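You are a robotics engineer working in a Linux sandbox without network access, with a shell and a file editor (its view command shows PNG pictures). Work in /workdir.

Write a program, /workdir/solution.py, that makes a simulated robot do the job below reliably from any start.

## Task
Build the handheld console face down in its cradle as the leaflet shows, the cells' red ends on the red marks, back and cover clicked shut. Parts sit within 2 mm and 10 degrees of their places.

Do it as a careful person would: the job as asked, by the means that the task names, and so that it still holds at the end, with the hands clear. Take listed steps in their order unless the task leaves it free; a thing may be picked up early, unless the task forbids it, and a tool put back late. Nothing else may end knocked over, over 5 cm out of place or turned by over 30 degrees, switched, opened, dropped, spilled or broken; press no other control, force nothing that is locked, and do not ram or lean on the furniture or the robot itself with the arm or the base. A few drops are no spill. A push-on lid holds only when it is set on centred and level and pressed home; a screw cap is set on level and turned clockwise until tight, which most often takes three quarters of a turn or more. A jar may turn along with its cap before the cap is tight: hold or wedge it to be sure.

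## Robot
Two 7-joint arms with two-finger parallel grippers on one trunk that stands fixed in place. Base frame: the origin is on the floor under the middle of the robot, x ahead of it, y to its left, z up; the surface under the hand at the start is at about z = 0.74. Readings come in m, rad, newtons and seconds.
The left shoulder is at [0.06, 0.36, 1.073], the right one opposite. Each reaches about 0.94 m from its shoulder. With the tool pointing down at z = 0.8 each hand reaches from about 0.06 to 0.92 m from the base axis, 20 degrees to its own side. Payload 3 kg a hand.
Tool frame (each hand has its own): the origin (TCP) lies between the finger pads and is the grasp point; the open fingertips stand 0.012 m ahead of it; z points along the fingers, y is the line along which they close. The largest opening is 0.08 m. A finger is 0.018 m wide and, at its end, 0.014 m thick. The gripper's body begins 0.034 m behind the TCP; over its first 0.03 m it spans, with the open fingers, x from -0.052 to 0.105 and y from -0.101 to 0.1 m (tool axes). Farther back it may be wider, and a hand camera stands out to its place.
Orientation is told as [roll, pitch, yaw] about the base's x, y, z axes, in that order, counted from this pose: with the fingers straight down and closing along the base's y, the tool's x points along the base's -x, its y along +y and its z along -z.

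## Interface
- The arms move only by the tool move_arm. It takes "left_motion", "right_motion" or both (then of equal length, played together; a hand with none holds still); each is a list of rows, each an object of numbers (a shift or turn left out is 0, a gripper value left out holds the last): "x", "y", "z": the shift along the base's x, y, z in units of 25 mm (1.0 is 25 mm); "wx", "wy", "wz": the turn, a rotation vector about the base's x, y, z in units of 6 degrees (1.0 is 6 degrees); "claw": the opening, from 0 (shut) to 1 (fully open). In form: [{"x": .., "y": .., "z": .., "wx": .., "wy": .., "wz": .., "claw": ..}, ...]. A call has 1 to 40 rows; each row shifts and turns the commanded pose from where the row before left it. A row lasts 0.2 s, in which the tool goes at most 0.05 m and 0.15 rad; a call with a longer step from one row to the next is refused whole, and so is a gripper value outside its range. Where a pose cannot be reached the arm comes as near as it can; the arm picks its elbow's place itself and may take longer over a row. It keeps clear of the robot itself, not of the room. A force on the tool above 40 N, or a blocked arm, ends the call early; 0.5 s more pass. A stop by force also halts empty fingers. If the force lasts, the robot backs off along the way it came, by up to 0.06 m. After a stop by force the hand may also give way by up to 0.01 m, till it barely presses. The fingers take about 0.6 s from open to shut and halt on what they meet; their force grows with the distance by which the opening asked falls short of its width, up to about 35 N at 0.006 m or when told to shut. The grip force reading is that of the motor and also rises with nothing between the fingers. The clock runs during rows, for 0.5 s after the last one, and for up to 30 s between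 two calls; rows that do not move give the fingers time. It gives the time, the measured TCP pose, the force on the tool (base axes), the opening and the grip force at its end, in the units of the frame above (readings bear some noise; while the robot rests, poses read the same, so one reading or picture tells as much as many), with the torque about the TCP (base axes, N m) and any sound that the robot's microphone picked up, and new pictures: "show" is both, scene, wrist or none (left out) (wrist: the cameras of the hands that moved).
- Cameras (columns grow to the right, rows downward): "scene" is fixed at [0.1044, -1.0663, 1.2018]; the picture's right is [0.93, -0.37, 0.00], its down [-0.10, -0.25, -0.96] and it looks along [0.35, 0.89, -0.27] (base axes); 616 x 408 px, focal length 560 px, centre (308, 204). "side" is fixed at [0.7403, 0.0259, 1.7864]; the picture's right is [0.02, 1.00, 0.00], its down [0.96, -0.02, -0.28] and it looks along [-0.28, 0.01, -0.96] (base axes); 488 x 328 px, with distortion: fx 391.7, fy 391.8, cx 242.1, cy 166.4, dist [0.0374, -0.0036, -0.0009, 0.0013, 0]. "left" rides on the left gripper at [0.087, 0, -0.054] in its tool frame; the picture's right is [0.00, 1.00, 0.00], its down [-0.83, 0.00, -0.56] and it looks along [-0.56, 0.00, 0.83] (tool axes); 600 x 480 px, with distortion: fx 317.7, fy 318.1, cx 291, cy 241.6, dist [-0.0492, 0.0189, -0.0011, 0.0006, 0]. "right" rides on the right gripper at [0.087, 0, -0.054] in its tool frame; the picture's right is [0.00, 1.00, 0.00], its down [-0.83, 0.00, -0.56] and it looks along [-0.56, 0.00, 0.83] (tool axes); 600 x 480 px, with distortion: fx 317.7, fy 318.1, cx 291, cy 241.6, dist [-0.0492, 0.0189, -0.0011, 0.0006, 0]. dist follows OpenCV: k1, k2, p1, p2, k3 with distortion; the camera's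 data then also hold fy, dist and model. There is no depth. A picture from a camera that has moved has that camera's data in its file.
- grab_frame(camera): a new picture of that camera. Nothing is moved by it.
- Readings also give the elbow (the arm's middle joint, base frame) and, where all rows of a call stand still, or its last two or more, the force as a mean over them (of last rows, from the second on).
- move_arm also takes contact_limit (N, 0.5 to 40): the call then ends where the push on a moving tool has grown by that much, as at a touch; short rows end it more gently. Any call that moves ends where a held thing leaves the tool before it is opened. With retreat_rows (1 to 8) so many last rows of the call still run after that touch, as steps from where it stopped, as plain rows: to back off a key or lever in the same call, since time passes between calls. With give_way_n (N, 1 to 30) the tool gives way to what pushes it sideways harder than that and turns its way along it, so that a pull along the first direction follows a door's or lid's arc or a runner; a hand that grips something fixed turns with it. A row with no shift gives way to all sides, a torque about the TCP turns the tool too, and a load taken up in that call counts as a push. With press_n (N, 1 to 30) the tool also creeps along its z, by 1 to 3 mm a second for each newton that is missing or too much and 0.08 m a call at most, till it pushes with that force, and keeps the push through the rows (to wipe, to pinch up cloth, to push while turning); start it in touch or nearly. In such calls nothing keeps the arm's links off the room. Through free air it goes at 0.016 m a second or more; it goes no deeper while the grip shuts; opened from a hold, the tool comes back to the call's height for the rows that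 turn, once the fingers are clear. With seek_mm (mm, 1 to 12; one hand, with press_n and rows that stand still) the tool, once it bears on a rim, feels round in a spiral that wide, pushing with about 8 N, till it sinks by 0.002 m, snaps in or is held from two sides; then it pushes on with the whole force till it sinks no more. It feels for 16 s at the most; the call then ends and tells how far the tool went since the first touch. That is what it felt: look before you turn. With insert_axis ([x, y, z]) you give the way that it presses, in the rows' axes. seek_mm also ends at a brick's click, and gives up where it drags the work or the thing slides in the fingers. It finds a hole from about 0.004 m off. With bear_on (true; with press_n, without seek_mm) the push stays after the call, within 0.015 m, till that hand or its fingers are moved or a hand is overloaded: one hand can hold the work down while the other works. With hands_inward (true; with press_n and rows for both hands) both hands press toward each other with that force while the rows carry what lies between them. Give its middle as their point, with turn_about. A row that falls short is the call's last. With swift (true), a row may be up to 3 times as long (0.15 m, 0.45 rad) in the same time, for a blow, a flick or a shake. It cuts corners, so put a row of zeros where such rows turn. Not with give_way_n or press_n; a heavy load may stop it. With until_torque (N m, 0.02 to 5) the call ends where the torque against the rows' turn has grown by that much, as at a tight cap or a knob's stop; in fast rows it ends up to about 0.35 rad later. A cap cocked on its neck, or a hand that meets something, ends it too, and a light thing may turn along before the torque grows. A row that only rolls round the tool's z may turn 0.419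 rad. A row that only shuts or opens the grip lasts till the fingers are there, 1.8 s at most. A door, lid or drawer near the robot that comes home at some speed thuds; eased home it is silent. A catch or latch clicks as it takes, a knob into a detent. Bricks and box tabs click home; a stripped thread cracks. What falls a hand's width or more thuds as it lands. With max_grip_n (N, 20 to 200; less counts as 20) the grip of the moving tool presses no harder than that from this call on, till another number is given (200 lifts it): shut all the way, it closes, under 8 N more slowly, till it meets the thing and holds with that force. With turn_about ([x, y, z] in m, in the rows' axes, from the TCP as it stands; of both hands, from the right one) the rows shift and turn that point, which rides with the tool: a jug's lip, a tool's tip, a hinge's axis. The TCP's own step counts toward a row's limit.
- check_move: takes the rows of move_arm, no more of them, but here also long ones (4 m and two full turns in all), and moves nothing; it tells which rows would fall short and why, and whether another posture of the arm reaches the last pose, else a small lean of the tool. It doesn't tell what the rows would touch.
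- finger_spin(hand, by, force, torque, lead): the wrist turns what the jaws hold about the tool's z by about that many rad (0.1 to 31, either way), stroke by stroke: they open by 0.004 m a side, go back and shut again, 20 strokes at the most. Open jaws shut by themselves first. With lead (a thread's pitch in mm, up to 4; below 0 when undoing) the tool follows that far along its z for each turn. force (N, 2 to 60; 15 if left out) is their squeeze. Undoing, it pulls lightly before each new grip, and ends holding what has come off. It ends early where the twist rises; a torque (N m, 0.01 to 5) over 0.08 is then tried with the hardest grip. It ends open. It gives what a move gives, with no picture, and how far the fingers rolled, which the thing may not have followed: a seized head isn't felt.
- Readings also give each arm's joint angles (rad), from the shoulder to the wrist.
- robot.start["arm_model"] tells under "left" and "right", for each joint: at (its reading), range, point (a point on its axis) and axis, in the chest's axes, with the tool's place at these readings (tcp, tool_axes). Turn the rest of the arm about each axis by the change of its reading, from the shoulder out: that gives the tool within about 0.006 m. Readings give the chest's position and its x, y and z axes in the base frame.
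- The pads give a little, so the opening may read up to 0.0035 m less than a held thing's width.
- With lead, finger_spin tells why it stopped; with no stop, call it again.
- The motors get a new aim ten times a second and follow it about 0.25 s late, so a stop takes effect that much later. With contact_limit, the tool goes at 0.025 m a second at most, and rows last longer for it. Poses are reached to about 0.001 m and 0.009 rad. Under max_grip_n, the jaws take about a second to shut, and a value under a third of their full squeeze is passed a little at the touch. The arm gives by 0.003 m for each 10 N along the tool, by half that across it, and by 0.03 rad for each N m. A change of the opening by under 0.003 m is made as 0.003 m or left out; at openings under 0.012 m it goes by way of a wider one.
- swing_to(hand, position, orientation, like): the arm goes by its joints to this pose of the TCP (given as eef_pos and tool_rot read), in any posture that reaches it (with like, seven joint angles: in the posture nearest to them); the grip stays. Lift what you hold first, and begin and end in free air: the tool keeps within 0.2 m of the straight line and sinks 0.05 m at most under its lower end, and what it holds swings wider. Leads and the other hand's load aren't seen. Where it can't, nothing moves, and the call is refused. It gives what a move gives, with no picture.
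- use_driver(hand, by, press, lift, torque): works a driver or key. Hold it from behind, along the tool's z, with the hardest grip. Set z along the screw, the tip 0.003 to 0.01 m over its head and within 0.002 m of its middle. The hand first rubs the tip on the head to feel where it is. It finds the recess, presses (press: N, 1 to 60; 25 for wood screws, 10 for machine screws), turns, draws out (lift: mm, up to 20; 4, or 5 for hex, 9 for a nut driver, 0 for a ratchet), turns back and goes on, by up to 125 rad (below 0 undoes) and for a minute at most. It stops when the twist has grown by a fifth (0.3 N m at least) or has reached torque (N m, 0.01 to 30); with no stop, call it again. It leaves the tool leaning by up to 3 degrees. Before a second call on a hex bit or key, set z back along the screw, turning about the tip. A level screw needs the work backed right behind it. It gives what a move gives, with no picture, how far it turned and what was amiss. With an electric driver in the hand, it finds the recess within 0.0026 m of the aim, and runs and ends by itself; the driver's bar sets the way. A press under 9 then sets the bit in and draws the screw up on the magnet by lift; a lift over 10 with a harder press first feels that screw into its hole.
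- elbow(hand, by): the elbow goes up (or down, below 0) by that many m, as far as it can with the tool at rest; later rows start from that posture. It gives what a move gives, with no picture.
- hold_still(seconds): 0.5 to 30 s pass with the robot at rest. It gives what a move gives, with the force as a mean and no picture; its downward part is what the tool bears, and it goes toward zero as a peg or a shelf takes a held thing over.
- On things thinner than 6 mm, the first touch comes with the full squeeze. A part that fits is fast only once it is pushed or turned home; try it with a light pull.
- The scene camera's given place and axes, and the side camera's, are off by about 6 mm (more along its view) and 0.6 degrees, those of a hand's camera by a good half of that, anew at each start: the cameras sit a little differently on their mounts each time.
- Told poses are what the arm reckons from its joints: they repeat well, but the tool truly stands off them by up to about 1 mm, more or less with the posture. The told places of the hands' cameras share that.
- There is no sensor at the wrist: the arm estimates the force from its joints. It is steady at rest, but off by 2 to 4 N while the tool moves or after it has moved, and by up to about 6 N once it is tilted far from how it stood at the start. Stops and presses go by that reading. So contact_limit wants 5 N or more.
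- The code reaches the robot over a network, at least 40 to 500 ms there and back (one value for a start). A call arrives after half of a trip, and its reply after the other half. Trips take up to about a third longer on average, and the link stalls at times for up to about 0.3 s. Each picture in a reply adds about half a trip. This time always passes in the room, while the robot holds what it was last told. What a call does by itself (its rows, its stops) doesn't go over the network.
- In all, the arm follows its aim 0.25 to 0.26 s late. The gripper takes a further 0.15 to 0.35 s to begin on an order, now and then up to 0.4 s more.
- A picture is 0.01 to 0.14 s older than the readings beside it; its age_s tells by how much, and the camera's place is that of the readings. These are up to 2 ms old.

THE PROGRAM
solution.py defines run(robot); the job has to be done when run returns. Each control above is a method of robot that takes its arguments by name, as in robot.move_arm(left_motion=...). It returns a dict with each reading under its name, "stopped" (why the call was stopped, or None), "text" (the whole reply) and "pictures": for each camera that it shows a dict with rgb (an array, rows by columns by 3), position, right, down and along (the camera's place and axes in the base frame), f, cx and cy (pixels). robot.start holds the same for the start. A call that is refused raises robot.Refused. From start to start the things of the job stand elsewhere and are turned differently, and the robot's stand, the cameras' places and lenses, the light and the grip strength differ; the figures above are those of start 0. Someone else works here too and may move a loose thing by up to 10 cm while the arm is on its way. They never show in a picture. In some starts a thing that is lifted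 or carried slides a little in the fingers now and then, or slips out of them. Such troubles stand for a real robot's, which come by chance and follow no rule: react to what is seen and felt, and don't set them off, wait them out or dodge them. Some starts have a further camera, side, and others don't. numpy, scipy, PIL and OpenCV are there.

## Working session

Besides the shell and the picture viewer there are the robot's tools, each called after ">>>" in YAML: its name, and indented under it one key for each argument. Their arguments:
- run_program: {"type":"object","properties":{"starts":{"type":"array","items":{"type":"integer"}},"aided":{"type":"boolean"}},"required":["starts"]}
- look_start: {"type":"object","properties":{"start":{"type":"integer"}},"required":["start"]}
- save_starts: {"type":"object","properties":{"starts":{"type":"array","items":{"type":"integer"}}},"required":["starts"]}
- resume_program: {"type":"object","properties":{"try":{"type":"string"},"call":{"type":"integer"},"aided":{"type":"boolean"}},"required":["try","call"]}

Start 0 reads:
t: 0.0
left_eef_pos: [0.5434, 0.2397, 1.0929]
left_tool_rot: [0.0, 0.0, 0.0]
left_force: [0.0, 0.0, 0.0]
left_wrist_torque: [0.0, 0.0, 0.0]
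left_gripper_width: 0.0801
left_gripper_force: 0.1
left_joint angles: [0.14, -0.164, 0.099, 2.197, 0.017, 1.107, 0.23]
left_elbow: [0.088, 0.3478, 1.398]
right_eef_pos: [0.4989, -0.144, 1.0036]
right_tool_rot: [0.0, -0.002, 0.003]
right_force: [0.0, 0.0, 0.0]
right_wrist_torque: [0.0, 0.0, 0.0]
right_gripper_width: 0.0801
right_gripper_force: 0.0
right_joint angles: [0.365, -0.089, 0.091, 2.36, 0.01, 0.869, 0.447]
right_elbow: [0.108, -0.3339, 1.3951]
chest position: [-0.0, 0.0, 1.0731]
chest axes: [[1.0, 0.0004, 0.0], [-0.0004, 1.0, 0.0], [0.0, 0.0, 1.0]]
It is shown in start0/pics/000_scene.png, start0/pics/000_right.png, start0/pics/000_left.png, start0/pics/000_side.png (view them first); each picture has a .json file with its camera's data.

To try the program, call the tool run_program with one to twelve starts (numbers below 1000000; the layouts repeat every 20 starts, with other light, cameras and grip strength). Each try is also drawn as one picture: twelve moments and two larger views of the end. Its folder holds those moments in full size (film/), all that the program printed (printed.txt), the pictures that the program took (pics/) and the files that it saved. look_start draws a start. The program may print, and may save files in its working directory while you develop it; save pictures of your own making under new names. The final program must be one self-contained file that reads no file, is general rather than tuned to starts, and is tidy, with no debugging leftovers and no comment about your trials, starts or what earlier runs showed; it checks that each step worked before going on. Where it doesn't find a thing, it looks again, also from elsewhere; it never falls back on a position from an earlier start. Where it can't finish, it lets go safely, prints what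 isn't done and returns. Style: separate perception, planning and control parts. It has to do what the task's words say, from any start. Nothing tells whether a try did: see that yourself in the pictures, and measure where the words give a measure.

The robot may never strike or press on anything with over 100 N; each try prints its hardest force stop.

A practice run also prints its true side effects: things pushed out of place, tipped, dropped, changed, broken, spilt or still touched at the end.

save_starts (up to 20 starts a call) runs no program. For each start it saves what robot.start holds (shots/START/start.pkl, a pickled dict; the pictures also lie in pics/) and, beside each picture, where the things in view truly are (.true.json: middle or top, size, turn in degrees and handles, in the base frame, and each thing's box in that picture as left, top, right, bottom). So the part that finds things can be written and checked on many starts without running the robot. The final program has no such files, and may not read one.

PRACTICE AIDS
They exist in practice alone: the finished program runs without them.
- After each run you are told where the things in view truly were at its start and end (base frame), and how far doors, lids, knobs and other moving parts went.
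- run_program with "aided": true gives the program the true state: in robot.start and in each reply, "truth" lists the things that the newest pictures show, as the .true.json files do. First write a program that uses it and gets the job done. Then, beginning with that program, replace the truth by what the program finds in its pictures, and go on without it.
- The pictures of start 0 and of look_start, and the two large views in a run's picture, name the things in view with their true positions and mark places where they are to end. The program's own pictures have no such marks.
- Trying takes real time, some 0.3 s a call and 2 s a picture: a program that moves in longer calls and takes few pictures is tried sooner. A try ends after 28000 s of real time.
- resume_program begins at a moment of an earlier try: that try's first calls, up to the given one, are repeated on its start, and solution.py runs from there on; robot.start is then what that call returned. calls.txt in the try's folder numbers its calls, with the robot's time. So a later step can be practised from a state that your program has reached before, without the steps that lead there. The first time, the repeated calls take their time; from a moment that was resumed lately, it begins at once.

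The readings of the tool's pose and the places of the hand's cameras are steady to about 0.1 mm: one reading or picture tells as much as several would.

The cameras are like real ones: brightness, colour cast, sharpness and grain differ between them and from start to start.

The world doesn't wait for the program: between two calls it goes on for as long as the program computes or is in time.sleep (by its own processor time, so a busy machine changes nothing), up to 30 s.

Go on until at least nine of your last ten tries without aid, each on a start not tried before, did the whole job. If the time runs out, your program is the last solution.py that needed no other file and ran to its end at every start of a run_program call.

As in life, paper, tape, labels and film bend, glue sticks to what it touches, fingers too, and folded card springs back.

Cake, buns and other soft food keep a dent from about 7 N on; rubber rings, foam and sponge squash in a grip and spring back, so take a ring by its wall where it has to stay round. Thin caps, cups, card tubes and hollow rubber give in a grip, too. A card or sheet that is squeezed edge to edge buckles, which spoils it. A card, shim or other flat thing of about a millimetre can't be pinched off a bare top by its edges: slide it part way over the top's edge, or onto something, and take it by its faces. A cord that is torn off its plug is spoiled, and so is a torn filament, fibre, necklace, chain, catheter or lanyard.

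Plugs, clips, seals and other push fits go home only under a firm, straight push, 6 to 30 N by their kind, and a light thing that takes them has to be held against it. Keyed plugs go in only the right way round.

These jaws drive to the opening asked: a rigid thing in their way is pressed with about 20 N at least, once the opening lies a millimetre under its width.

```bash
cd /workdir; ls -laR . | head -50; cat start0/pics/*.json; nproc; free -g; python3 -V; pip list 2>/dev/null
```

```text
.:
total 16
drwxr-xr-x  4 agent agent 4096 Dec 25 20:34 .
drwxr-xr-x 22 root  root  4096 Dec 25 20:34 ..
drwxr-xr-x  2 agent agent 4096 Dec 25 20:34 pics
drwxr-xr-x  3 agent agent 4096 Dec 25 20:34 start0

./pics:
total 8
drwxr-xr-x 2 agent agent 4096 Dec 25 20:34 .
drwxr-xr-x 4 agent agent 4096 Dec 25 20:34 ..

./start0:
total 12
drwxr-xr-x 3 agent agent 4096 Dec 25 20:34 .
drwxr-xr-x 4 agent agent 4096 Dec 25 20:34 ..
drwxr-xr-x 2 agent agent 4096 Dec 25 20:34 pics

./start0/pics:
total 1380
drwxr-xr-x 2 agent agent   4096 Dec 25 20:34 .
drwxr-xr-x 3 agent agent   4096 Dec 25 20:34 ..
-rw-r--r-- 1 agent agent    275 Jan  1  1970 000_left.json
-rw-r--r-- 1 agent agent 422311 Jan  1  1970 000_left.png
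-rw-r--r-- 1 agent agent    276 Jan  1  1970 000_right.json
-rw-r--r-- 1 agent agent 347018 Jan  1  1970 000_right.png
-rw-r--r-- 1 agent agent    199 Jan  1  1970 000_scene.json
-rw-r--r-- 1 agent agent 363894 Jan  1  1970 000_scene.png
-rw-r--r-- 1 agent agent    274 Jan  1  1970 000_side.json
-rw-r--r-- 1 agent agent 248212 Jan  1  1970 000_side.png
{"position": [0.4569, 0.2395, 1.1462], "right": [-0.0005, 1.0, -0.0001], "down": [0.8269, 0.0004, 0.5624], "along": [0.5624, 0.0002, -0.8269], "f": 317.7, "cx": 291.0, "cy": 241.6, "fy": 318.1, "dist": [-0.0492, 0.0189, -0.0011, 0.0006, 0], "model": "radial", "age_s": 0.028}{"position": [0.4117, -0.1443, 1.0567], "right": [-0.0038, 1.0, -0.0005], "down": [0.8261, 0.0034, 0.5635], "along": [0.5635, 0.0018, -0.8261], "f": 317.7, "cx": 291.0, "cy": 241.6, "fy": 318.1, "dist": [-0.0492, 0.0189, -0.0011, 0.0006, 0], "model": "radial", "age_s": 0.032}{"position": [0.1044, -1.0663, 1.2018], "right": [0.9296, -0.3686, 0.0], "down": [-0.0998, -0.2517, -0.9627], "along": [0.3548, 0.8949, -0.2707], "f": 560.5, "cx": 308.0, "cy": 204.0, "age_s": 0.051}{"position": [0.7403, 0.0259, 1.7864], "right": [0.0208, 0.9998, 0.0], "down": [0.9609, -0.02, -0.2761], "along": [-0.2761, 0.0057, -0.9611], "f": 391.7, "cx": 242.1, "cy": 166.4, "fy": 391.8, "dist": [0.0374, -0.0036, -0.0009, 0.0013, 0], "model": "radial", "age_s": 0.023}2
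               total        used        free      shared  buff/cache   available
Mem:               3           0           3           0           0           3
Swap:              0           0           0
Python 3.13.15
```

View /workdir/start0/pics/000_scene.png

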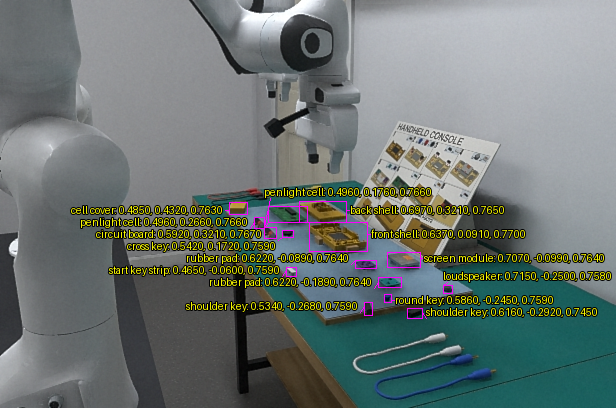

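View /workdir/start0/pics/000_right.png

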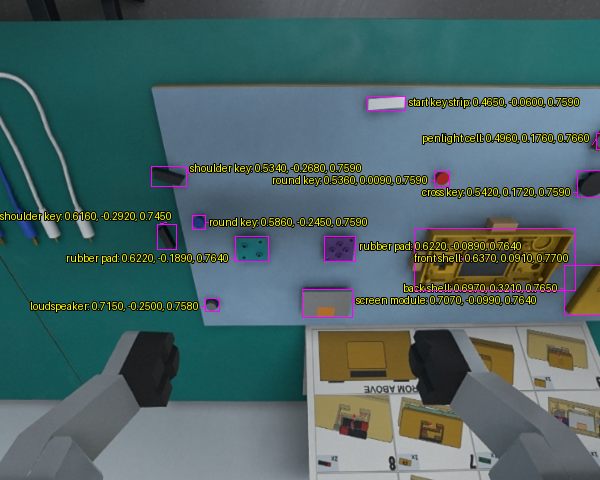

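View /workdir/start0/pics/000_left.png

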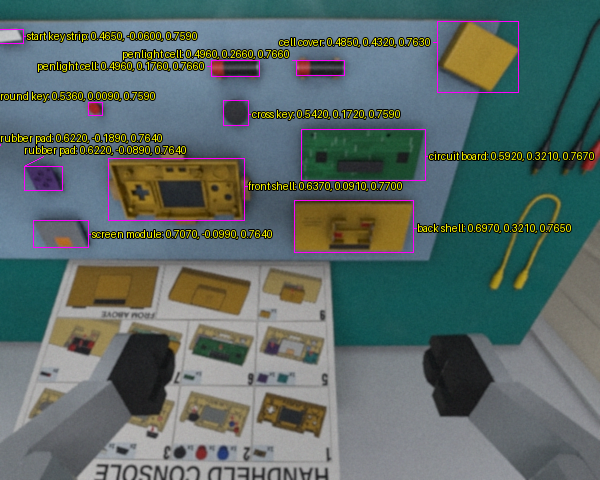

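View /workdir/start0/pics/000_side.png

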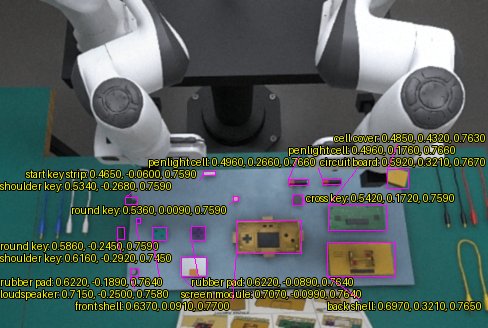

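>>> save_starts:
  starts: [0,1,2,3,4,5,6,7,8,9,10,11,12,13,14,15,16,17,18,19]

```text
shots/0: start.pkl, pics/000_scene.true.json, pics/000_right.true.json, pics/000_left.true.json, pics/000_side.true.json
shots/1: start.pkl, pics/000_scene.true.json, pics/000_right.true.json, pics/000_left.true.json, pics/000_side.true.json
shots/2: start.pkl, pics/000_scene.true.json, pics/000_right.true.json, pics/000_left.true.json, pics/000_side.true.json
shots/3: start.pkl, pics/000_scene.true.json, pics/000_right.true.json, pics/000_left.true.json, pics/000_side.true.json
shots/4: start.pkl, pics/000_scene.true.json, pics/000_right.true.json, pics/000_left.true.json, pics/000_side.true.json
shots/5: start.pkl, pics/000_scene.true.json, pics/000_right.true.json, pics/000_left.true.json, pics/000_side.true.json
shots/6: start.pkl, pics/000_scene.true.json, pics/000_right.true.json, pics/000_left.true.json, pics/000_side.true.json
shots/7: start.pkl, pics/000_scene.true.json, pics/000_right.true.json, pics/000_left.true.json, pics/000_side.true.json
shots/8: start.pkl, pics/000_scene.true.json, pics/000_right.true.json, pics/000_left.true.json, pics/000_side.true.json
shots/9: start.pkl, pics/000_scene.true.json, pics/000_right.true.json, pics/000_left.true.json, pics/000_side.true.json
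shots/10: start.pkl, pics/000_scene.true.json, pics/000_right.true.json, pics/000_left.true.json, pics/000_side.true.json
shots/11: start.pkl, pics/000_scene.true.json, pics/000_right.true.json, pics/000_left.true.json, pics/000_side.true.json
shots/12: start.pkl, pics/000_scene.true.json, pics/000_right.true.json, pics/000_left.true.json, pics/000_side.true.json
shots/13: start.pkl, pics/000_scene.true.json, pics/000_right.true.json, pics/000_left.true.json, pics/000_side.true.json
shots/14: start.pkl, pics/000_scene.true.json, pics/000_right.true.json, pics/000_left.true.json, pics/000_side.true.json
shots/15: start.pkl, pics/000_scene.true.json, pics/000_right.true.json, pics/000_left.true.json, pics/000_side.true.json
shots/16: start.pkl, pics/000_scene.true.json, pics/000_right.true.json, pics/000_left.true.json, pics/000_side.true.json
shots/17: start.pkl, pics/000_scene.true.json, pics/000_right.true.json, pics/000_left.true.json, pics/000_side.true.json
shots/18: start.pkl, pics/000_scene.true.json, pics/000_right.true.json, pics/000_left.true.json, pics/000_side.true.json
shots/19: start.pkl, pics/000_scene.true.json, pics/000_right.true.json, pics/000_left.true.json, pics/000_side.true.json
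```

```bash
cd /workdir; python3 -c "
import numpy, scipy, PIL, cv2
print(numpy.__version__, scipy.__version__, PIL.__version__, cv2.__version__)
import pkgutil
print(sorted(m.name for m in pkgutil.iter_modules() if not m.name.startswith('_'))[:400])
"; which gcc g++ cc
```

```text
2.3.5 1.16.1 12.3.0 4.12.0
['OpenGL', 'PIL', 'abc', 'absl', 'antigravity', 'argparse', 'array', 'ast', 'asyncio', 'base64', 'bdb', 'binascii', 'bisect', 'bz2', 'cProfile', 'calendar', 'cmath', 'cmd', 'code', 'codecs', 'codeop', 'collections', 'colorsys', 'compileall', 'concurrent', 'configparser', 'contextlib', 'contextvars', 'copy', 'copyreg', 'csv', 'ctypes', 'curses', 'cv2', 'dataclasses', 'datetime', 'dbm', 'decimal', 'difflib', 'dis', 'doctest', 'email', 'encodings', 'ensurepip', 'enum', 'etils', 'fcntl', 'filecmp', 'fileinput', 'fnmatch', 'fractions', 'fsspec', 'ftplib', 'functools', 'genericpath', 'getopt', 'getpass', 'gettext', 'glfw', 'glob', 'graphlib', 'grp', 'gzip', 'hashlib', 'heapq', 'hmac', 'html', 'http', 'idlelib', 'imaplib', 'importlib', 'importlib_resources', 'inspect', 'io', 'ipaddress', 'json', 'keyword', 'linecache', 'locale', 'logging', 'lzma', 'mailbox', 'math', 'mimetypes', 'mmap', 'modulefinder', 'mujoco', 'multiprocessing', 'netrc', 'ntpath', 'nturl2path', 'numbers', 'numpy', 'opcode', 'operator', 'optparse', 'os', 'pathlib', 'pdb', 'pickle', 'pickletools', 'pkgutil', 'platform', 'plistlib', 'poplib', 'posixpath', 'pprint', 'profile', 'pstats', 'pty', 'py_compile', 'pyclbr', 'pydoc', 'pydoc_data', 'pyexpat', 'queue', 'quopri', 'random', 're', 'readline', 'reprlib', 'resource', 'rlcompleter', 'robot_link', 'runpy', 'sched', 'scipy', 'secrets', 'select', 'selectors', 'shelve', 'shlex', 'shutil', 'signal', 'site', 'smtplib', 'socket', 'socketserver', 'sqlite3', 'sre_compile',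 'sre_constants', 'sre_parse', 'ssl', 'stat', 'statistics', 'string', 'stringprep', 'struct', 'subprocess', 'symtable', 'sysconfig', 'syslog', 'tabnanny', 'tarfile', 'tempfile', 'termios', 'test', 'textwrap', 'this', 'threading', 'timeit', 'tkinter', 'token', 'tokenize', 'tomllib', 'trace', 'traceback', 'tracemalloc', 'tty', 'turtle', 'turtledemo', 'types', 'typing', 'typing_extensions', 'unicodedata', 'unittest', 'urllib', 'uuid', 'venv', 'warnings', 'wave', 'weakref', 'webbrowser', 'wsgiref', 'xml', 'xmlrpc', 'xxlimited', 'xxlimited_35', 'xxsubtype', 'zipapp', 'zipfile', 'zipimport', 'zipp', 'zlib', 'zoneinfo']
which: no gcc in (/usr/local/sbin:/usr/local/bin:/usr/sbin:/usr/bin:/sbin:/bin)
which: no g++ in (/usr/local/sbin:/usr/local/bin:/usr/sbin:/usr/bin:/sbin:/bin)
which: no cc in (/usr/local/sbin:/usr/local/bin:/usr/sbin:/usr/bin:/sbin:/bin)
```

```bash
cd /workdir; ls shots/0 shots/0/pics; python3 -c "
import json
d=json.load(open('shots/0/pics/000_side.true.json'))
print(type(d))
for x in (d if isinstance(d,list) else d.items()): print(x)
"; python3 -c "
import pickle
d=pickle.load(open('shots/0/start.pkl','rb'))
for k,v in d.items():
    if k=='pictures':
        for c,p in v.items(): print(c,{a:(b.shape if hasattr(b,'shape') and b.ndim>1 else b) for a,b in p.items()})
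    else: print(k,repr(v)[:3000])
"
```

```text
shots/0:
pics
start.pkl

shots/0/pics:
000_left.json
000_left.png
000_left.true.json
000_right.json
000_right.png
000_right.true.json
000_scene.json
000_scene.png
000_scene.true.json
000_side.json
000_side.png
000_side.true.json
<class 'dict'>
('time_s', 0.0)
('things', [{'name': 'cross key', 'centre': [0.542, 0.172, 0.759], 'size': [0.028, 0.028, 0.01], 'yaw': 98.0, 'tilt': 0, 'foot_top_z': [0.754, 0.764], 'box': [292, 194, 302, 205]}, {'name': 'round key', 'centre': [0.536, 0.009, 0.759], 'size': [0.013, 0.013, 0.01], 'yaw': 164.0, 'tilt': 0, 'foot_top_z': [0.754, 0.764], 'box': [233, 196, 238, 201]}, {'name': 'round key', 'centre': [0.586, -0.245, 0.759], 'size': [0.013, 0.013, 0.01], 'yaw': -174.0, 'tilt': 0, 'foot_top_z': [0.754, 0.764], 'box': [136, 218, 140, 223]}, {'name': 'start key strip', 'centre': [0.465, -0.06, 0.759], 'size': [0.032, 0.009, 0.01], 'yaw': 94.0, 'tilt': 0, 'foot_top_z': [0.754, 0.764], 'box': [203, 171, 215, 175]}, {'name': 'shoulder key', 'centre': [0.534, -0.268, 0.759], 'size': [0.031, 0.009, 0.01], 'yaw': -109.0, 'tilt': 0, 'foot_top_z': [0.754, 0.764], 'box': [125, 197, 137, 204]}, {'name': 'shoulder key', 'centre': [0.616, -0.292, 0.745], 'size': [0.031, 0.009, 0.01], 'yaw': -167.0, 'tilt': 0, 'foot_top_z': [0.74, 0.75], 'box': [117, 227, 124, 239]}, {'name': 'rubber pad', 'centre': [0.622, -0.089, 0.764], 'size': [0.034, 0.033, 0.004], 'yaw': -90.0, 'tilt': 0, 'foot_top_z': [0.762, 0.766], 'box': [191, 226, 205, 240]}, {'name': 'rubber pad', 'centre': [0.622, -0.189, 0.764], 'size': [0.034, 0.033, 0.004], 'yaw': -90.0, 'tilt': 0, 'foot_top_z': [0.762, 0.766], 'box': [152, 227, 166, 240]}, {'name': 'screen module', 'centre': [0.707, -0.099, 0.764], 'size': [0.062, 0.044, 0.006], 'yaw': -90.0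, 'tilt': 0, 'foot_top_z': [0.761, 0.767], 'box': [181, 257, 206, 276]}, {'name': 'loudspeaker', 'centre': [0.715, -0.25, 0.758], 'size': [0.018, 0.018, 0.008], 'yaw': -80.0, 'tilt': 0, 'foot_top_z': [0.754, 0.762], 'box': [130, 268, 138, 276]}, {'name': 'circuit board', 'centre': [0.592, 0.321, 0.767], 'size': [0.144, 0.062, 0.009], 'yaw': -90.0, 'tilt': 0, 'foot_top_z': [0.763, 0.772], 'box': [328, 205, 386, 230]}, {'name': 'back shell', 'centre': [0.697, 0.321, 0.765], 'size': [0.16, 0.08, 0.023], 'yaw': -90.0, 'tilt': 0, 'foot_top_z': [0.754, 0.777], 'box': [327, 242, 395, 276]}, {'name': 'penlight cell', 'centre': [0.496, 0.266, 0.766], 'size': [0.05, 0.014, 0.014], 'yaw': -90.0, 'tilt': 6, 'foot_top_z': [0.758, 0.774], 'box': [322, 179, 341, 184]}, {'name': 'penlight cell', 'centre': [0.496, 0.176, 0.766], 'size': [0.05, 0.014, 0.014], 'yaw': -90.0, 'tilt': 6, 'foot_top_z': [0.758, 0.774], 'box': [288, 179, 308, 185]}, {'name': 'cell cover', 'centre': [0.485, 0.432, 0.763], 'size': [0.064, 0.044, 0.018], 'yaw': 68.0, 'tilt': 0, 'foot_top_z': [0.754, 0.772], 'box': [387, 169, 408, 188]}, {'name': 'front shell', 'centre': [0.637, 0.091, 0.77], 'size': [0.16, 0.08, 0.02], 'yaw': -90.0, 'tilt': 0, 'foot_top_z': [0.76, 0.78], 'box': [236, 220, 301, 253]}])
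stopped None
text 't: 0.0\nleft_eef_pos: [0.5434, 0.2397, 1.0929]\nleft_tool_rot: [0.0, 0.0, 0.0]\nleft_force: [0.0, 0.0, 0.0]\nleft_wrist_torque: [0.0, 0.0, 0.0]\nleft_gripper_width: 0.0801\nleft_gripper_force: 0.1\nleft_joint angles: [0.14, -0.164, 0.099, 2.197, 0.017, 1.107, 0.23]\nleft_elbow: [0.088, 0.3478, 1.398]\nright_eef_pos: [0.4989, -0.144, 1.0036]\nright_tool_rot: [0.0, -0.002, 0.003]\nright_force: [0.0, 0.0, 0.0]\nright_wrist_torque: [0.0, 0.0, 0.0]\nright_gripper_width: 0.0801\nright_gripper_force: 0.0\nright_joint angles: [0.365, -0.089, 0.091, 2.36, 0.01, 0.869, 0.447]\nright_elbow: [0.108, -0.3339, 1.3951]\nchest position: [-0.0, 0.0, 1.0731]\nchest axes: [[1.0, 0.0004, 0.0], [-0.0004, 1.0, 0.0], [0.0, 0.0, 1.0]]'
t 0.0
left_eef_pos [0.5434, 0.2397, 1.0929]
left_tool_rot [0.0, 0.0, 0.0]
left_force [0.0, 0.0, 0.0]
left_wrist_torque [0.0, 0.0, 0.0]
left_gripper_width 0.0801
left_gripper_force 0.1
left_joint angles [0.14, -0.164, 0.099, 2.197, 0.017, 1.107, 0.23]
left_elbow [0.088, 0.3478, 1.398]
right_eef_pos [0.4989, -0.144, 1.0036]
right_tool_rot [0.0, -0.002, 0.003]
right_force [0.0, 0.0, 0.0]
right_wrist_torque [0.0, 0.0, 0.0]
right_gripper_width 0.0801
right_gripper_force 0.0
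right_joint angles [0.365, -0.089, 0.091, 2.36, 0.01, 0.869, 0.447]
right_elbow [0.108, -0.3339, 1.3951]
chest position [-0.0, 0.0, 1.0731]
chest axes [[1.0, 0.0004, 0.0], [-0.0004, 1.0, 0.0], [0.0, 0.0, 1.0]]
scene {'position': array([ 0.1044, -1.0663,  1.2018]), 'right': array([ 0.9296, -0.3686,  0.    ]), 'down': array([-0.0998, -0.2517, -0.9627]), 'along': array([ 0.3548,  0.8949, -0.2707]), 'f': 560.5, 'cx': 308.0, 'cy': 204.0, 'age_s': 0.051, 'rgb': (408, 616, 3)}
right {'position': array([ 0.4117, -0.1443,  1.0567]), 'right': array([-3.8e-03,  1.0e+00, -5.0e-04]), 'down': array([0.8261, 0.0034, 0.5635]), 'along': array([ 0.5635,  0.0018, -0.8261]), 'f': 317.7, 'cx': 291.0, 'cy': 241.6, 'fy': 318.1, 'dist': array([-0.0492,  0.0189, -0.0011,  0.0006,  0.    ]), 'model': 'radial', 'age_s': 0.032, 'rgb': (480, 600, 3)}
left {'position': array([0.4569, 0.2395, 1.1462]), 'right': array([-5.e-04,  1.e+00, -1.e-04]), 'down': array([8.269e-01, 4.000e-04, 5.624e-01]), 'along': array([ 5.624e-01,  2.000e-04, -8.269e-01]), 'f': 317.7, 'cx': 291.0, 'cy': 241.6, 'fy': 318.1, 'dist': array([-0.0492,  0.0189, -0.0011,  0.0006,  0.    ]), 'model': 'radial', 'age_s': 0.028, 'rgb': (480, 600, 3)}
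side {'position': array([0.7403, 0.0259, 1.7864]), 'right': array([0.0208, 0.9998, 0.    ]), 'down': array([ 0.9609, -0.02  , -0.2761]), 'along': array([-0.2761,  0.0057, -0.9611]), 'f': 391.7, 'cx': 242.1, 'cy': 166.4, 'fy': 391.8, 'dist': array([ 0.0374, -0.0036, -0.0009,  0.0013,  0.    ]), 'model': 'radial', 'age_s': 0.023, 'rgb': (328, 488, 3)}
arm_model {'left': {'at': [0.13998, -0.16371, 0.09948, 2.19807, 0.0178, 1.10689, 0.23003], 'range': [[-2.86234, 2.86234], [-1.72788, 1.72788], [-2.86234, 2.86234], [0.10472, 3.03687], [-2.86234, 2.86234], [-0.57596, 3.12414], [-3.64774, 2.07694]], 'point': [[0.06, 0.36, 0.0], [0.06, 0.36, 0.0], [0.009, 0.3672, 0.3118], [0.0881, 0.3478, 0.3252], [0.458, 0.2596, 0.227], [0.458, 0.2596, 0.227], [0.5436, 0.2396, 0.1199]], 'axis': [[0.0, 0.0, -1.0], [0.1394, 0.9902, 0.0], [0.1614, -0.0227, -0.9866], [0.2359, 0.9717, 0.0162], [-0.8706, 0.2039, 0.4478], [0.2282, 0.9736, 0.0003], [0.0003, -0.0004, 1.0]], 'slides': [False, False, False, False, False, False, False], 'tcp': [0.5436, 0.2396, 0.0199], 'tool_axes': [[-1.0, 0.0001, 0.0003], [0.0001, 1.0, 0.0004], [-0.0003, 0.0004, -1.0]]}, 'right': {'at': [0.36565, -0.08919, 0.09093, 2.36021, 0.00977, 0.869, 0.4468], 'range': [[-2.86234, 2.86234], [-1.72788, 1.72788], [-2.86234, 2.86234], [0.10472, 3.03687], [-2.86234, 2.86234], [-0.57596, 3.12414], [-3.64774, 2.07694]], 'point': [[0.06, -0.36, 0.0], [0.06, -0.36, 0.0], [0.0337, -0.3701, 0.3147], [0.1075, -0.3338, 0.3221], [0.4194, -0.1824, 0.1376], [0.4194, -0.1824, 0.1376], [0.4988, -0.1441, 0.0307]], 'axis': [[0.0, 0.0, 1.0], [-0.3576, 0.9339, 0.0], [-0.0831, -0.0318, 0.996], [-0.4406, 0.8977, -0.0081], [0.6885, 0.3321, -0.6447], [-0.4349, 0.9005, -0.0006], [0.0014, -0.0001, -1.0]], 'slides': [False, False, False, False, False, False, False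], 'tcp': [0.4989, -0.1441, -0.0693], 'tool_axes': [[-1.0, -0.0032, -0.0014], [-0.0032, 1.0, -0.0001], [0.0014, -0.0001, -1.0]]}}
```

```bash
cd /workdir; mkdir -p tools view; cat > tools/starts.py <<'E'
import json,glob,pickle,sys
for s in range(20):
    th={}
    cams=[]
    for f in glob.glob(f'shots/{s}/pics/*.true.json'):
        cams.append(f.split('_')[-1].split('.')[0])
        for t in json.load(open(f))['things']:
            th[(t['name'],tuple(t['centre']))]=t
    d=pickle.load(open(f'shots/{s}/start.pkl','rb'))
    print('---',s,cams,d['left_eef_pos'],d['right_eef_pos'],d['chest position'], d['pictures']['left']['rgb'].shape, d['pictures']['left']['f'])
    if s<int(sys.argv[1]):
      for k in sorted(th):
        t=th[k]; print('  ',t['name'],t['centre'],t['size'],t['yaw'],t['tilt'],t['foot_top_z'], {a:b for a,b in t.items() if a not in('name','centre','size','yaw','tilt','foot_top_z','box')} or '')
E
python3 tools/starts.py 5
python3 - <<'E'
import pickle,numpy as np,cv2
ims=[]
for s in range(20):
    d=pickle.load(open(f'/workdir/shots/{s}/start.pkl','rb'))
    r=[cv2.resize(d['pictures'][c]['rgb'],(600,480)) for c in ('right','left')]
    ims.append(np.hstack(r)[:400])
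for k in range(0,20,4):
    cv2.imwrite(f'/workdir/view/st{k}.png',np.vstack(ims[k:k+4])[:,:,::-1])
E
```

```text
--- 0 ['side', 'scene', 'right', 'left'] [0.5434, 0.2397, 1.0929] [0.4989, -0.144, 1.0036] [-0.0, 0.0, 1.0731] (480, 600, 3) 317.7
   back shell [0.697, 0.321, 0.765] [0.16, 0.08, 0.023] -90.0 0 [0.754, 0.777] 
   cell cover [0.485, 0.432, 0.763] [0.064, 0.044, 0.018] 68.0 0 [0.754, 0.772] 
   circuit board [0.592, 0.321, 0.767] [0.144, 0.062, 0.009] -90.0 0 [0.763, 0.772] 
   cross key [0.542, 0.172, 0.759] [0.028, 0.028, 0.01] 98.0 0 [0.754, 0.764] 
   front shell [0.637, 0.091, 0.77] [0.16, 0.08, 0.02] -90.0 0 [0.76, 0.78] 
   loudspeaker [0.715, -0.25, 0.758] [0.018, 0.018, 0.008] -80.0 0 [0.754, 0.762] 
   penlight cell [0.496, 0.176, 0.766] [0.05, 0.014, 0.014] -90.0 6 [0.758, 0.774] 
   penlight cell [0.496, 0.266, 0.766] [0.05, 0.014, 0.014] -90.0 6 [0.758, 0.774] 
   round key [0.536, 0.009, 0.759] [0.013, 0.013, 0.01] 164.0 0 [0.754, 0.764] 
   round key [0.586, -0.245, 0.759] [0.013, 0.013, 0.01] -174.0 0 [0.754, 0.764] 
   rubber pad [0.622, -0.189, 0.764] [0.034, 0.033, 0.004] -90.0 0 [0.762, 0.766] 
   rubber pad [0.622, -0.089, 0.764] [0.034, 0.033, 0.004] -90.0 0 [0.762, 0.766] 
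   screen module [0.707, -0.099, 0.764] [0.062, 0.044, 0.006] -90.0 0 [0.761, 0.767] 
   shoulder key [0.534, -0.268, 0.759] [0.031, 0.009, 0.01] -109.0 0 [0.754, 0.764] 
   shoulder key [0.616, -0.292, 0.745] [0.031, 0.009, 0.01] -167.0 0 [0.74, 0.75] 
   start key strip [0.465, -0.06, 0.759] [0.032, 0.009, 0.01] 94.0 0 [0.754, 0.764] 
--- 1 ['side', 'scene', 'right', 'left'] [0.4835, 0.0463, 1.043] [0.4851, -0.441, 1.091] [0.0001, -0.0001, 1.0729] (480, 600, 3) 317.7
   back shell [0.779, 0.232, 0.765] [0.16, 0.08, 0.023] 13.0 0 [0.754, 0.777] 
   cell cover [0.517, 0.274, 0.763] [0.064, 0.044, 0.018] -117.0 0 [0.754, 0.772] 
   circuit board [0.642, 0.171, 0.767] [0.144, 0.062, 0.009] -90.0 0 [0.763, 0.772] 
   cross key [0.512, -0.396, 0.759] [0.028, 0.028, 0.01] -167.0 0 [0.754, 0.764] 
   handheld project board [0.657, -0.059, 0.754] [0.72, 0.31, 0.029] -90.0 0 [0.74, 0.769] 
   loudspeaker [0.831, -0.358, 0.744] [0.018, 0.018, 0.008] 104.0 180 [0.74, 0.748] 
   penlight cell [0.546, 0.026, 0.766] [0.05, 0.014, 0.014] -90.0 6 [0.758, 0.774] 
   penlight cell [0.546, 0.116, 0.766] [0.05, 0.014, 0.014] -90.0 6 [0.758, 0.774] 
   round key [0.571, -0.392, 0.759] [0.013, 0.013, 0.01] 82.0 0 [0.754, 0.764] 
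   round key [0.616, -0.04, 0.759] [0.013, 0.013, 0.01] 13.0 0 [0.754, 0.764] 
   rubber pad [0.672, -0.339, 0.764] [0.034, 0.033, 0.004] -90.0 0 [0.762, 0.766] 
   rubber pad [0.672, -0.239, 0.764] [0.034, 0.033, 0.004] -90.0 0 [0.762, 0.766] 
   screen module [0.757, -0.249, 0.764] [0.062, 0.044, 0.006] -90.0 0 [0.761, 0.767] 
   shoulder key [0.57, -0.304, 0.759] [0.031, 0.009, 0.01] 51.0 0 [0.754, 0.764] 
   shoulder key [0.599, -0.104, 0.759] [0.031, 0.009, 0.01] 80.0 0 [0.754, 0.764] 
   start key strip [0.607, -0.149, 0.759] [0.032, 0.009, 0.01] 141.0 0 [0.754, 0.764] 
--- 2 ['side', 'scene', 'right', 'left'] [0.5305, 0.2261, 0.9998] [0.5623, -0.2898, 1.0923] [0.0001, 0.0001, 1.0729] (480, 600, 3) 317.7
   back shell [0.825, 0.454, 0.765] [0.16, 0.08, 0.023] 81.0 0 [0.754, 0.777] 
   cell cover [0.561, 0.424, 0.763] [0.064, 0.044, 0.018] 63.0 0 [0.754, 0.772] 
   circuit board [0.692, 0.371, 0.767] [0.144, 0.062, 0.009] -90.0 0 [0.763, 0.772] 
   cross key [0.676, -0.242, 0.745] [0.028, 0.028, 0.01] -102.0 0 [0.74, 0.75] 
   handheld project board [0.707, 0.141, 0.754] [0.72, 0.31, 0.029] -90.0 0 [0.74, 0.769] 
   loudspeaker [0.859, -0.094, 0.758] [0.018, 0.018, 0.008] -139.0 0 [0.754, 0.762] 
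   penlight cell [0.596, 0.226, 0.766] [0.05, 0.014, 0.014] -90.0 6 [0.758, 0.774] 
   penlight cell [0.596, 0.316, 0.766] [0.05, 0.014, 0.014] -90.0 6 [0.758, 0.774] 
   round key [0.54, -0.051, 0.745] [0.013, 0.013, 0.01] -125.0 0 [0.74, 0.75] 
   round key [0.582, 0.177, 0.759] [0.013, 0.013, 0.01] 89.0 0 [0.754, 0.764] 
   rubber pad [0.722, -0.139, 0.764] [0.034, 0.033, 0.004] -90.0 0 [0.762, 0.766] 
   rubber pad [0.722, -0.039, 0.764] [0.034, 0.033, 0.004] -90.0 0 [0.762, 0.766] 
   screen module [0.807, -0.049, 0.764] [0.062, 0.044, 0.006] -90.0 0 [0.761, 0.767] 
   shoulder key [0.639, -0.188, 0.759] [0.031, 0.009, 0.01] -50.0 0 [0.754, 0.764] 
   shoulder key [0.647, 0.107, 0.759] [0.031, 0.009, 0.01] -154.0 0 [0.754, 0.764] 
   start key strip [0.56, -0.185, 0.759] [0.032, 0.009, 0.01] -1.0 0 [0.754, 0.764] 
--- 3 ['side', 'scene', 'right', 'left'] [0.5085, 0.1088, 1.0734] [0.4654, -0.3327, 1.0191] [-0.0001, -0.0001, 1.0733] (480, 600, 3) 317.7
   back shell [0.663, 0.369, 0.765] [0.16, 0.08, 0.023] 95.0 0 [0.754, 0.777] 
   cell cover [0.406, 0.385, 0.757] [0.064, 0.044, 0.018] 56.0 24 [0.74, 0.774] 
   circuit board [0.542, 0.271, 0.767] [0.144, 0.062, 0.009] -90.0 0 [0.763, 0.772] 
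   cross key [0.511, 0.033, 0.759] [0.028, 0.028, 0.01] -160.0 0 [0.754, 0.764] 
   loudspeaker [0.703, -0.259, 0.758] [0.018, 0.018, 0.008] 7.0 0 [0.754, 0.762] Traceback (most recent call last):
  File "/workdir/tools/starts.py", line 13, in <module>
    t=th[k]; print('  ',t['name'],t['centre'],t['size'],t['yaw'],t['tilt'],t['foot_top_z'], {a:b for a,b in t.items() if a not in('name','centre','size','yaw','tilt','foot_top_z','box')} or '')
                                              ~^^^^^^^^
KeyError: 'size'
```

View /workdir/view/st0.png

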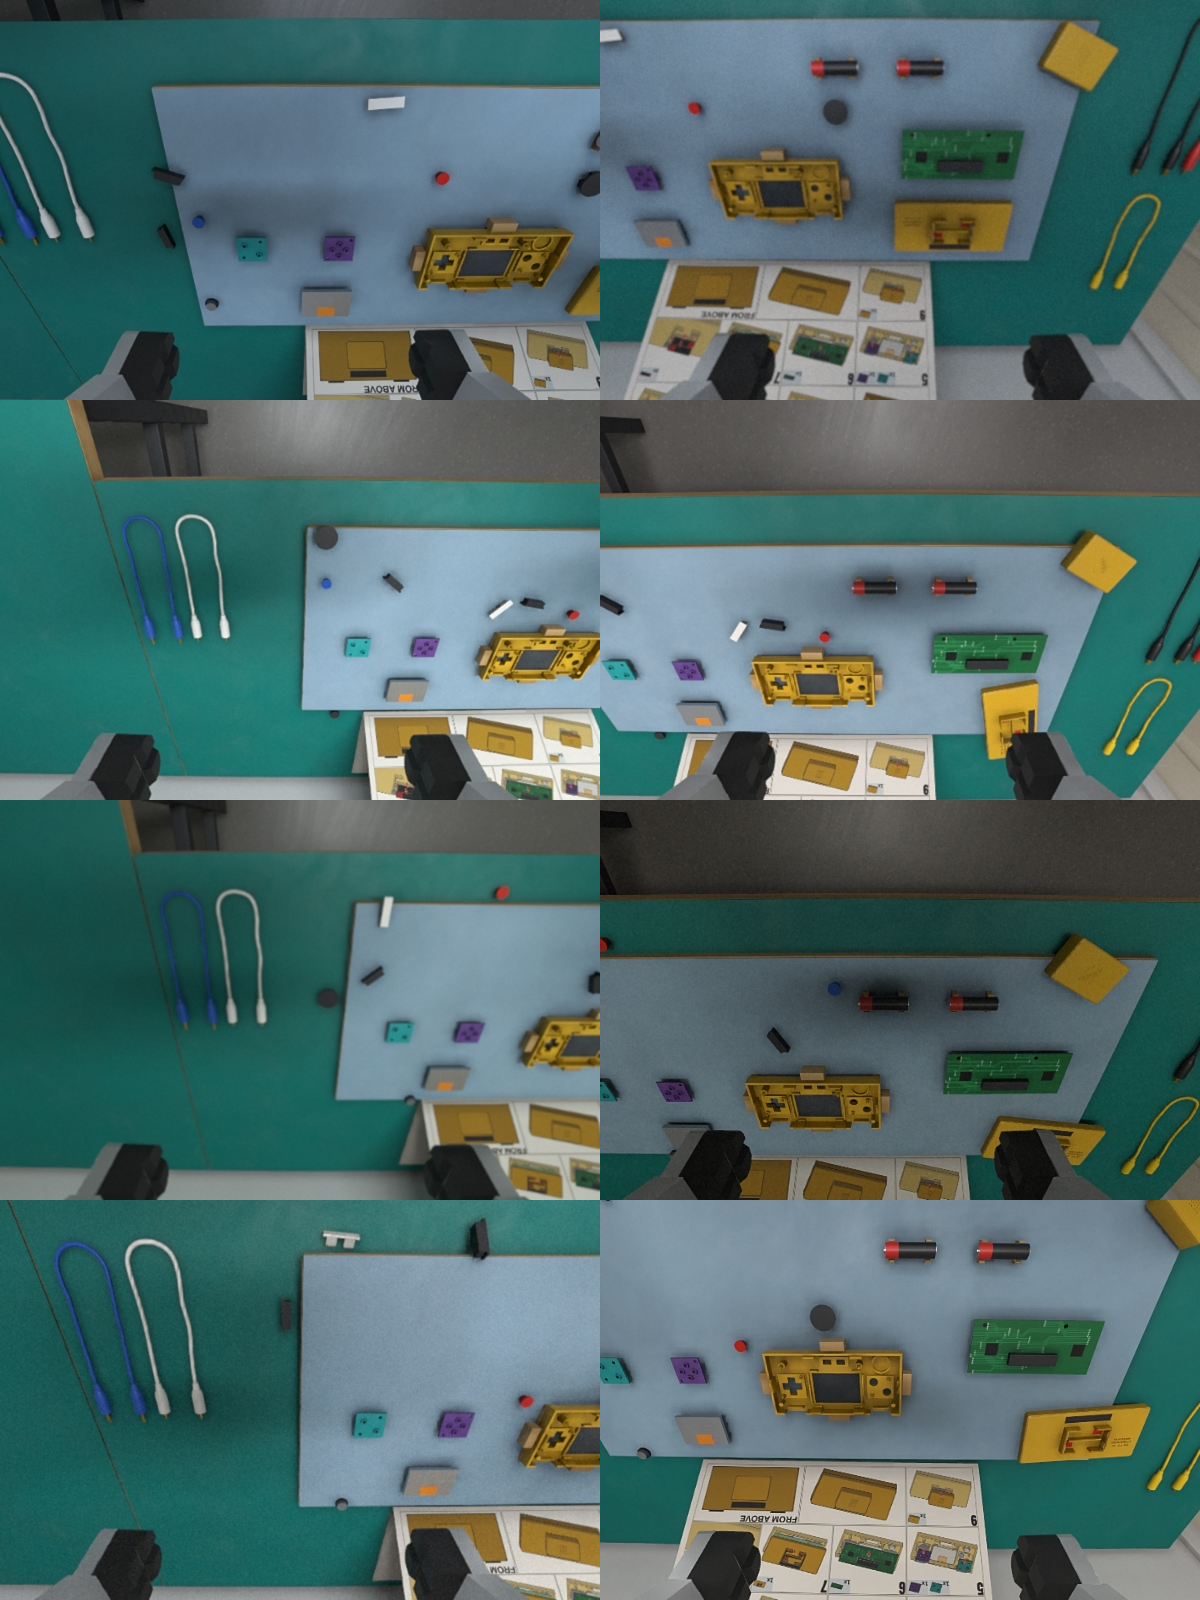

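```bash
cd /workdir; cat > tools/starts.py <<'E'
import json,glob,pickle,sys
import numpy as np
for s in range(20):
    th={}
    cams=[]
    for f in glob.glob(f'shots/{s}/pics/*.true.json'):
        cams.append(f.split('_')[-1].split('.')[0])
        for t in json.load(open(f))['things']:
            th[(t['name'],tuple(t.get('centre',t.get('top',[]))))]=t
    d=pickle.load(open(f'shots/{s}/start.pkl','rb'))
    cb=[t for t in th.values() if t['name']=='circuit board'][0]
    o=np.array(cb['centre'][:2])+[0.045,-0.23]
    print('---',s,len(cams),'shell',o.round(3),cb['yaw'])
    out=[]
    for k in sorted(th):
        t=th[k]
        if t['name'] in('circuit board','rubber pad','screen module','penlight cell','handheld project board') and t.get('yaw')==-90: continue
        if 'size' not in t: out.append(str(t)); continue
        c=np.array(t['centre']); 
        out.append(f"{t['name'][:8]} {(c[0]-o[0])*1000:.0f},{(c[1]-o[1])*1000:.0f},{c[2]*1000:.0f} y{t['yaw']:.0f}"+(f" T{t['tilt']}" if t['tilt'] else ''))
    print('  '+' | '.join(out))
E
python3 tools/starts.py
```

```text
--- 0 4 shell [0.637 0.091] -90.0
  back she 60,230,765 y-90 | cell cov -152,341,763 y68 | cross ke -95,81,759 y98 | front sh 0,0,770 y-90 | loudspea 78,-341,758 y-80 | round ke -101,-82,759 y164 | round ke -51,-336,759 y-174 | shoulder -103,-359,759 y-109 | shoulder -21,-383,745 y-167 | start ke -172,-151,759 y94
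--- 1 4 shell [ 0.687 -0.059] -90.0
  back she 92,291,765 y13 | cell cov -170,333,763 y-117 | cross ke -175,-337,759 y-167 | loudspea 144,-299,744 y104 T180 | round ke -116,-333,759 y82 | round ke -71,19,759 y13 | shoulder -117,-245,759 y51 | shoulder -88,-45,759 y80 | start ke -80,-90,759 y141
--- 2 4 shell [0.737 0.141] -90.0
  back she 88,313,765 y81 | cell cov -176,283,763 y63 | cross ke -61,-383,745 y-102 | loudspea 122,-235,758 y-139 | round ke -197,-192,745 y-125 | round ke -155,36,759 y89 | shoulder -98,-329,759 y-50 | shoulder -90,-34,759 y-154 | start ke -177,-326,759 y-1
--- 3 4 shell [0.587 0.041] -90.0
  back she 76,328,765 y95 | cell cov -181,344,757 y56 T24 | cross ke -76,-8,759 y-160 | loudspea 116,-300,758 y7 | {'name': 'patch lead', 'centre': [0.455, -0.456, 0.743], 'corners': [[0.398, -0.44, 0.742], [0.396, -0.473, 0.742], [0.527, -0.477, 0.746], [0.527, -0.435, 0.746]], 'top_z': 0.746} | phono pl -39,-476,746 y-90 T90 | round ke -45,-108,759 y14 | shoulder -196,-207,753 y-171 T33 | shoulder -132,-374,745 y0 | start ke -195,-326,744 y85 T74
--- 4 4 shell [ 0.637 -0.009] -90.0
  back she 60,230,765 y-90 | cell cov -49,365,761 y166 T27 | cross ke -175,-27,759 y87 | front sh 0,0,770 y-90 | loudspea 60,-346,758 y104 | round ke -138,-135,759 y165 | round ke -93,-130,759 y67 | shoulder -113,-235,759 y94 | shoulder -67,-388,745 y148 | start ke -33,-132,759 y162
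--- 5 4 shell [ 0.587 -0.009] -90.0
  back she 60,230,765 y-90 | cell cov -167,357,761 y-29 T19 | cross ke -183,-88,759 y-27 | front sh -0,0,770 y-90 | loudspea 103,-102,758 y-167 | round ke -163,-159,759 y-1 | round ke -86,6,759 y59 | shoulder -120,-88,759 y93 | shoulder -79,124,759 y-2 | start ke -120,-380,745 y116
--- 6 4 shell [0.587 0.091] -90.0
  back she 60,230,765 y-90 | cell cov -102,359,763 y-138 | cross ke -182,-146,759 y115 | front sh -0,0,770 y-90 | loudspea 149,-330,748 y-104 T113 | round ke -137,23,759 y-173 | round ke -112,98,759 y-98 | shoulder -111,-380,745 y-178 T180 | shoulder -110,-277,759 y-123 | start ke -77,-65,759 y131
--- 7 4 shell [ 0.687 -0.009] -90.0
  back she 88,317,765 y-7 | cell cov -172,260,763 y-148 | cross ke -98,26,759 y103 | front sh 0,0,770 y-90 | loudspea 78,21,758 y-77 | round ke -173,-63,759 y-157 | round ke -90,98,759 y-21 | shoulder -174,-323,759 y41 | shoulder -85,-115,759 y9 | start ke -139,-375,744 y-168 T74
--- 8 4 shell [0.637 0.041] -90.0
  back she 69,321,765 y104 | cell cov -58,369,759 y-7 T26 | cross ke -194,-114,751 y-87 T51 | front sh 0,-0,770 y-90 | loudspea 83,-337,758 y81 | round ke -109,-61,759 y158 | round ke -72,91,759 y-105 | shoulder -209,96,745 y-82 T180 | shoulder -52,-221,759 y-172 | start ke -157,-372,744 y-41 T74
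--- 9 4 shell [0.587 0.091] -90.0
  back she 60,230,765 y-90 | cell cov -137,257,763 y136 | cross ke -180,-54,759 y176 | loudspea 103,-327,758 y96 | phono pl -39,-476,746 y-90 T90 | round ke -182,111,759 y-35 | round ke -136,-123,759 y-23 | shoulder -192,-336,754 y168 T52 | shoulder -122,-44,759 y-137 | start ke -70,-249,759 y-104
--- 10 4 shell [0.587 0.091] -90.0
  back she 60,230,765 y-90 | cell cov -149,303,763 y83 | cross ke -112,-348,759 y-127 | front sh -0,0,770 y-90 | loudspea 120,-370,744 y-9 | round ke -170,-53,759 y170 | round ke -97,-53,759 y-70 | shoulder -193,-155,744 y89 T90 | shoulder -29,-388,745 y-3 | start ke -71,-119,759 y-124
--- 11 4 shell [ 0.737 -0.059] -90.0
  back she 88,292,765 y158 | cell cov -197,265,759 y115 T19 | cross ke -160,-95,759 y-109 | loudspea 36,-125,758 y-65 | {'name': 'patch lead', 'centre': [0.605, -0.556, 0.743], 'corners': [[0.548, -0.54, 0.742], [0.547, -0.573, 0.742], [0.677, -0.577, 0.746], [0.677, -0.535, 0.746]], 'top_z': 0.746} | round ke -172,-38,759 y14 | round ke -87,-92,759 y29 | shoulder -172,93,759 y-104 | shoulder -73,-262,759 y37 | start ke -190,-284,744 y-90 T74
--- 12 4 shell [ 0.687 -0.009] -90.0
  back she 68,229,765 y-90 | cell cov -199,172,759 y161 T17 | cross ke -199,0,745 y-169 | front sh 0,0,770 y-90 | loudspea 31,-386,744 y-20 | round ke -111,-137,759 y144 | round ke -86,-356,759 y101 | shoulder -208,-351,744 y94 T90 | shoulder -123,-325,759 y-173 | start ke -100,-58,759 y-133
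--- 13 4 shell [0.737 0.091] -90.0
  back she 48,223,765 y-88 | cell cov -86,342,763 y-169 | cross ke -203,-1,745 y85 | loudspea 62,-349,758 y-166 | phono pl -38,-476,746 y-90 T90 | round ke -142,-158,759 y59 | round ke -67,-326,759 y112 | shoulder -198,-258,745 y71 | shoulder -81,-29,759 y80 | start ke -182,-151,759 y-42
--- 14 4 shell [0.587 0.041] -90.0
  back she 49,295,765 y-97 | cell cov -192,247,761 y152 T19 | cross ke -96,91,759 y118 | loudspea 104,-303,758 y-69 | phono pl -39,-476,746 y-90 T90 | round ke -176,-213,759 y-88 | round ke -153,-50,759 y-100 | shoulder -174,26,759 y27 | shoulder -107,-91,759 y93 | start ke -101,-375,744 y177 T74
--- 15 4 shell [ 0.537 -0.009] -90.0
  back she 60,230,765 y-90 | cell cov -140,359,763 y0 | cross ke 139,-280,745 y-17 | loudspea 29,-126,758 y91 | phono pl -39,-476,746 y-90 T90 | round ke -96,144,759 y-179 | round ke -40,136,759 y107 | shoulder -154,-46,759 y6 | shoulder -97,-376,744 y-52 T90 | start ke -92,2,759 y100
--- 16 4 shell [0.737 0.041] -90.0
  back she 84,285,765 y-4 | cell cov -59,355,763 y35 | cross ke -166,-337,759 y-28 | loudspea 76,-370,744 y14 | {'name': 'patch lead', 'centre': [0.605, -0.456, 0.743], 'corners': [[0.548, -0.44, 0.742], [0.546, -0.473, 0.742], [0.677, -0.477, 0.746], [0.677, -0.435, 0.746]], 'top_z': 0.746} | round ke -184,-31,759 y123 | round ke -113,-232,759 y133 | shoulder -111,-97,759 y-82 | shoulder -78,-18,759 y-72 | start ke -74,-248,759 y-117
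--- 17 4 shell [0.637 0.091] -90.0
  back she 60,230,765 y-90 | cell cov -164,274,763 y167 | cross ke -131,-119,759 y140 | front sh 0,0,770 y-90 | loudspea -14,-356,758 y52 | round ke -178,188,759 y55 | round ke -172,218,759 y-32 | shoulder -202,-366,744 y175 T90 | shoulder -125,33,759 y-46 | start ke -128,-301,759 y-57
--- 18 4 shell [0.637 0.091] -90.0
  back she 99,318,765 y58 | cell cov -194,357,756 y-126 T20 | cross ke -192,-282,752 y-2 T65 | front sh 0,0,770 y-90 | loudspea 13,-377,748 y171 T113 | round ke -171,-355,759 y93 | round ke -72,-218,759 y-167 | shoulder -199,-170,748 y173 T90 | shoulder -103,-350,759 y-33 | start ke -111,-313,759 y149
--- 19 4 shell [ 0.637 -0.059] -90.0
  back she 60,230,765 y-90 | cell cov -186,340,762 y138 T20 | cross ke -156,-133,759 y-146 | front sh 0,0,770 y-90 | loudspea -20,-115,758 y-154 | round ke -170,123,759 y150 | round ke -74,-107,759 y-40 | shoulder -125,-305,759 y88 | shoulder -58,-216,759 y-3 | start ke -69,0,759 y-118
```

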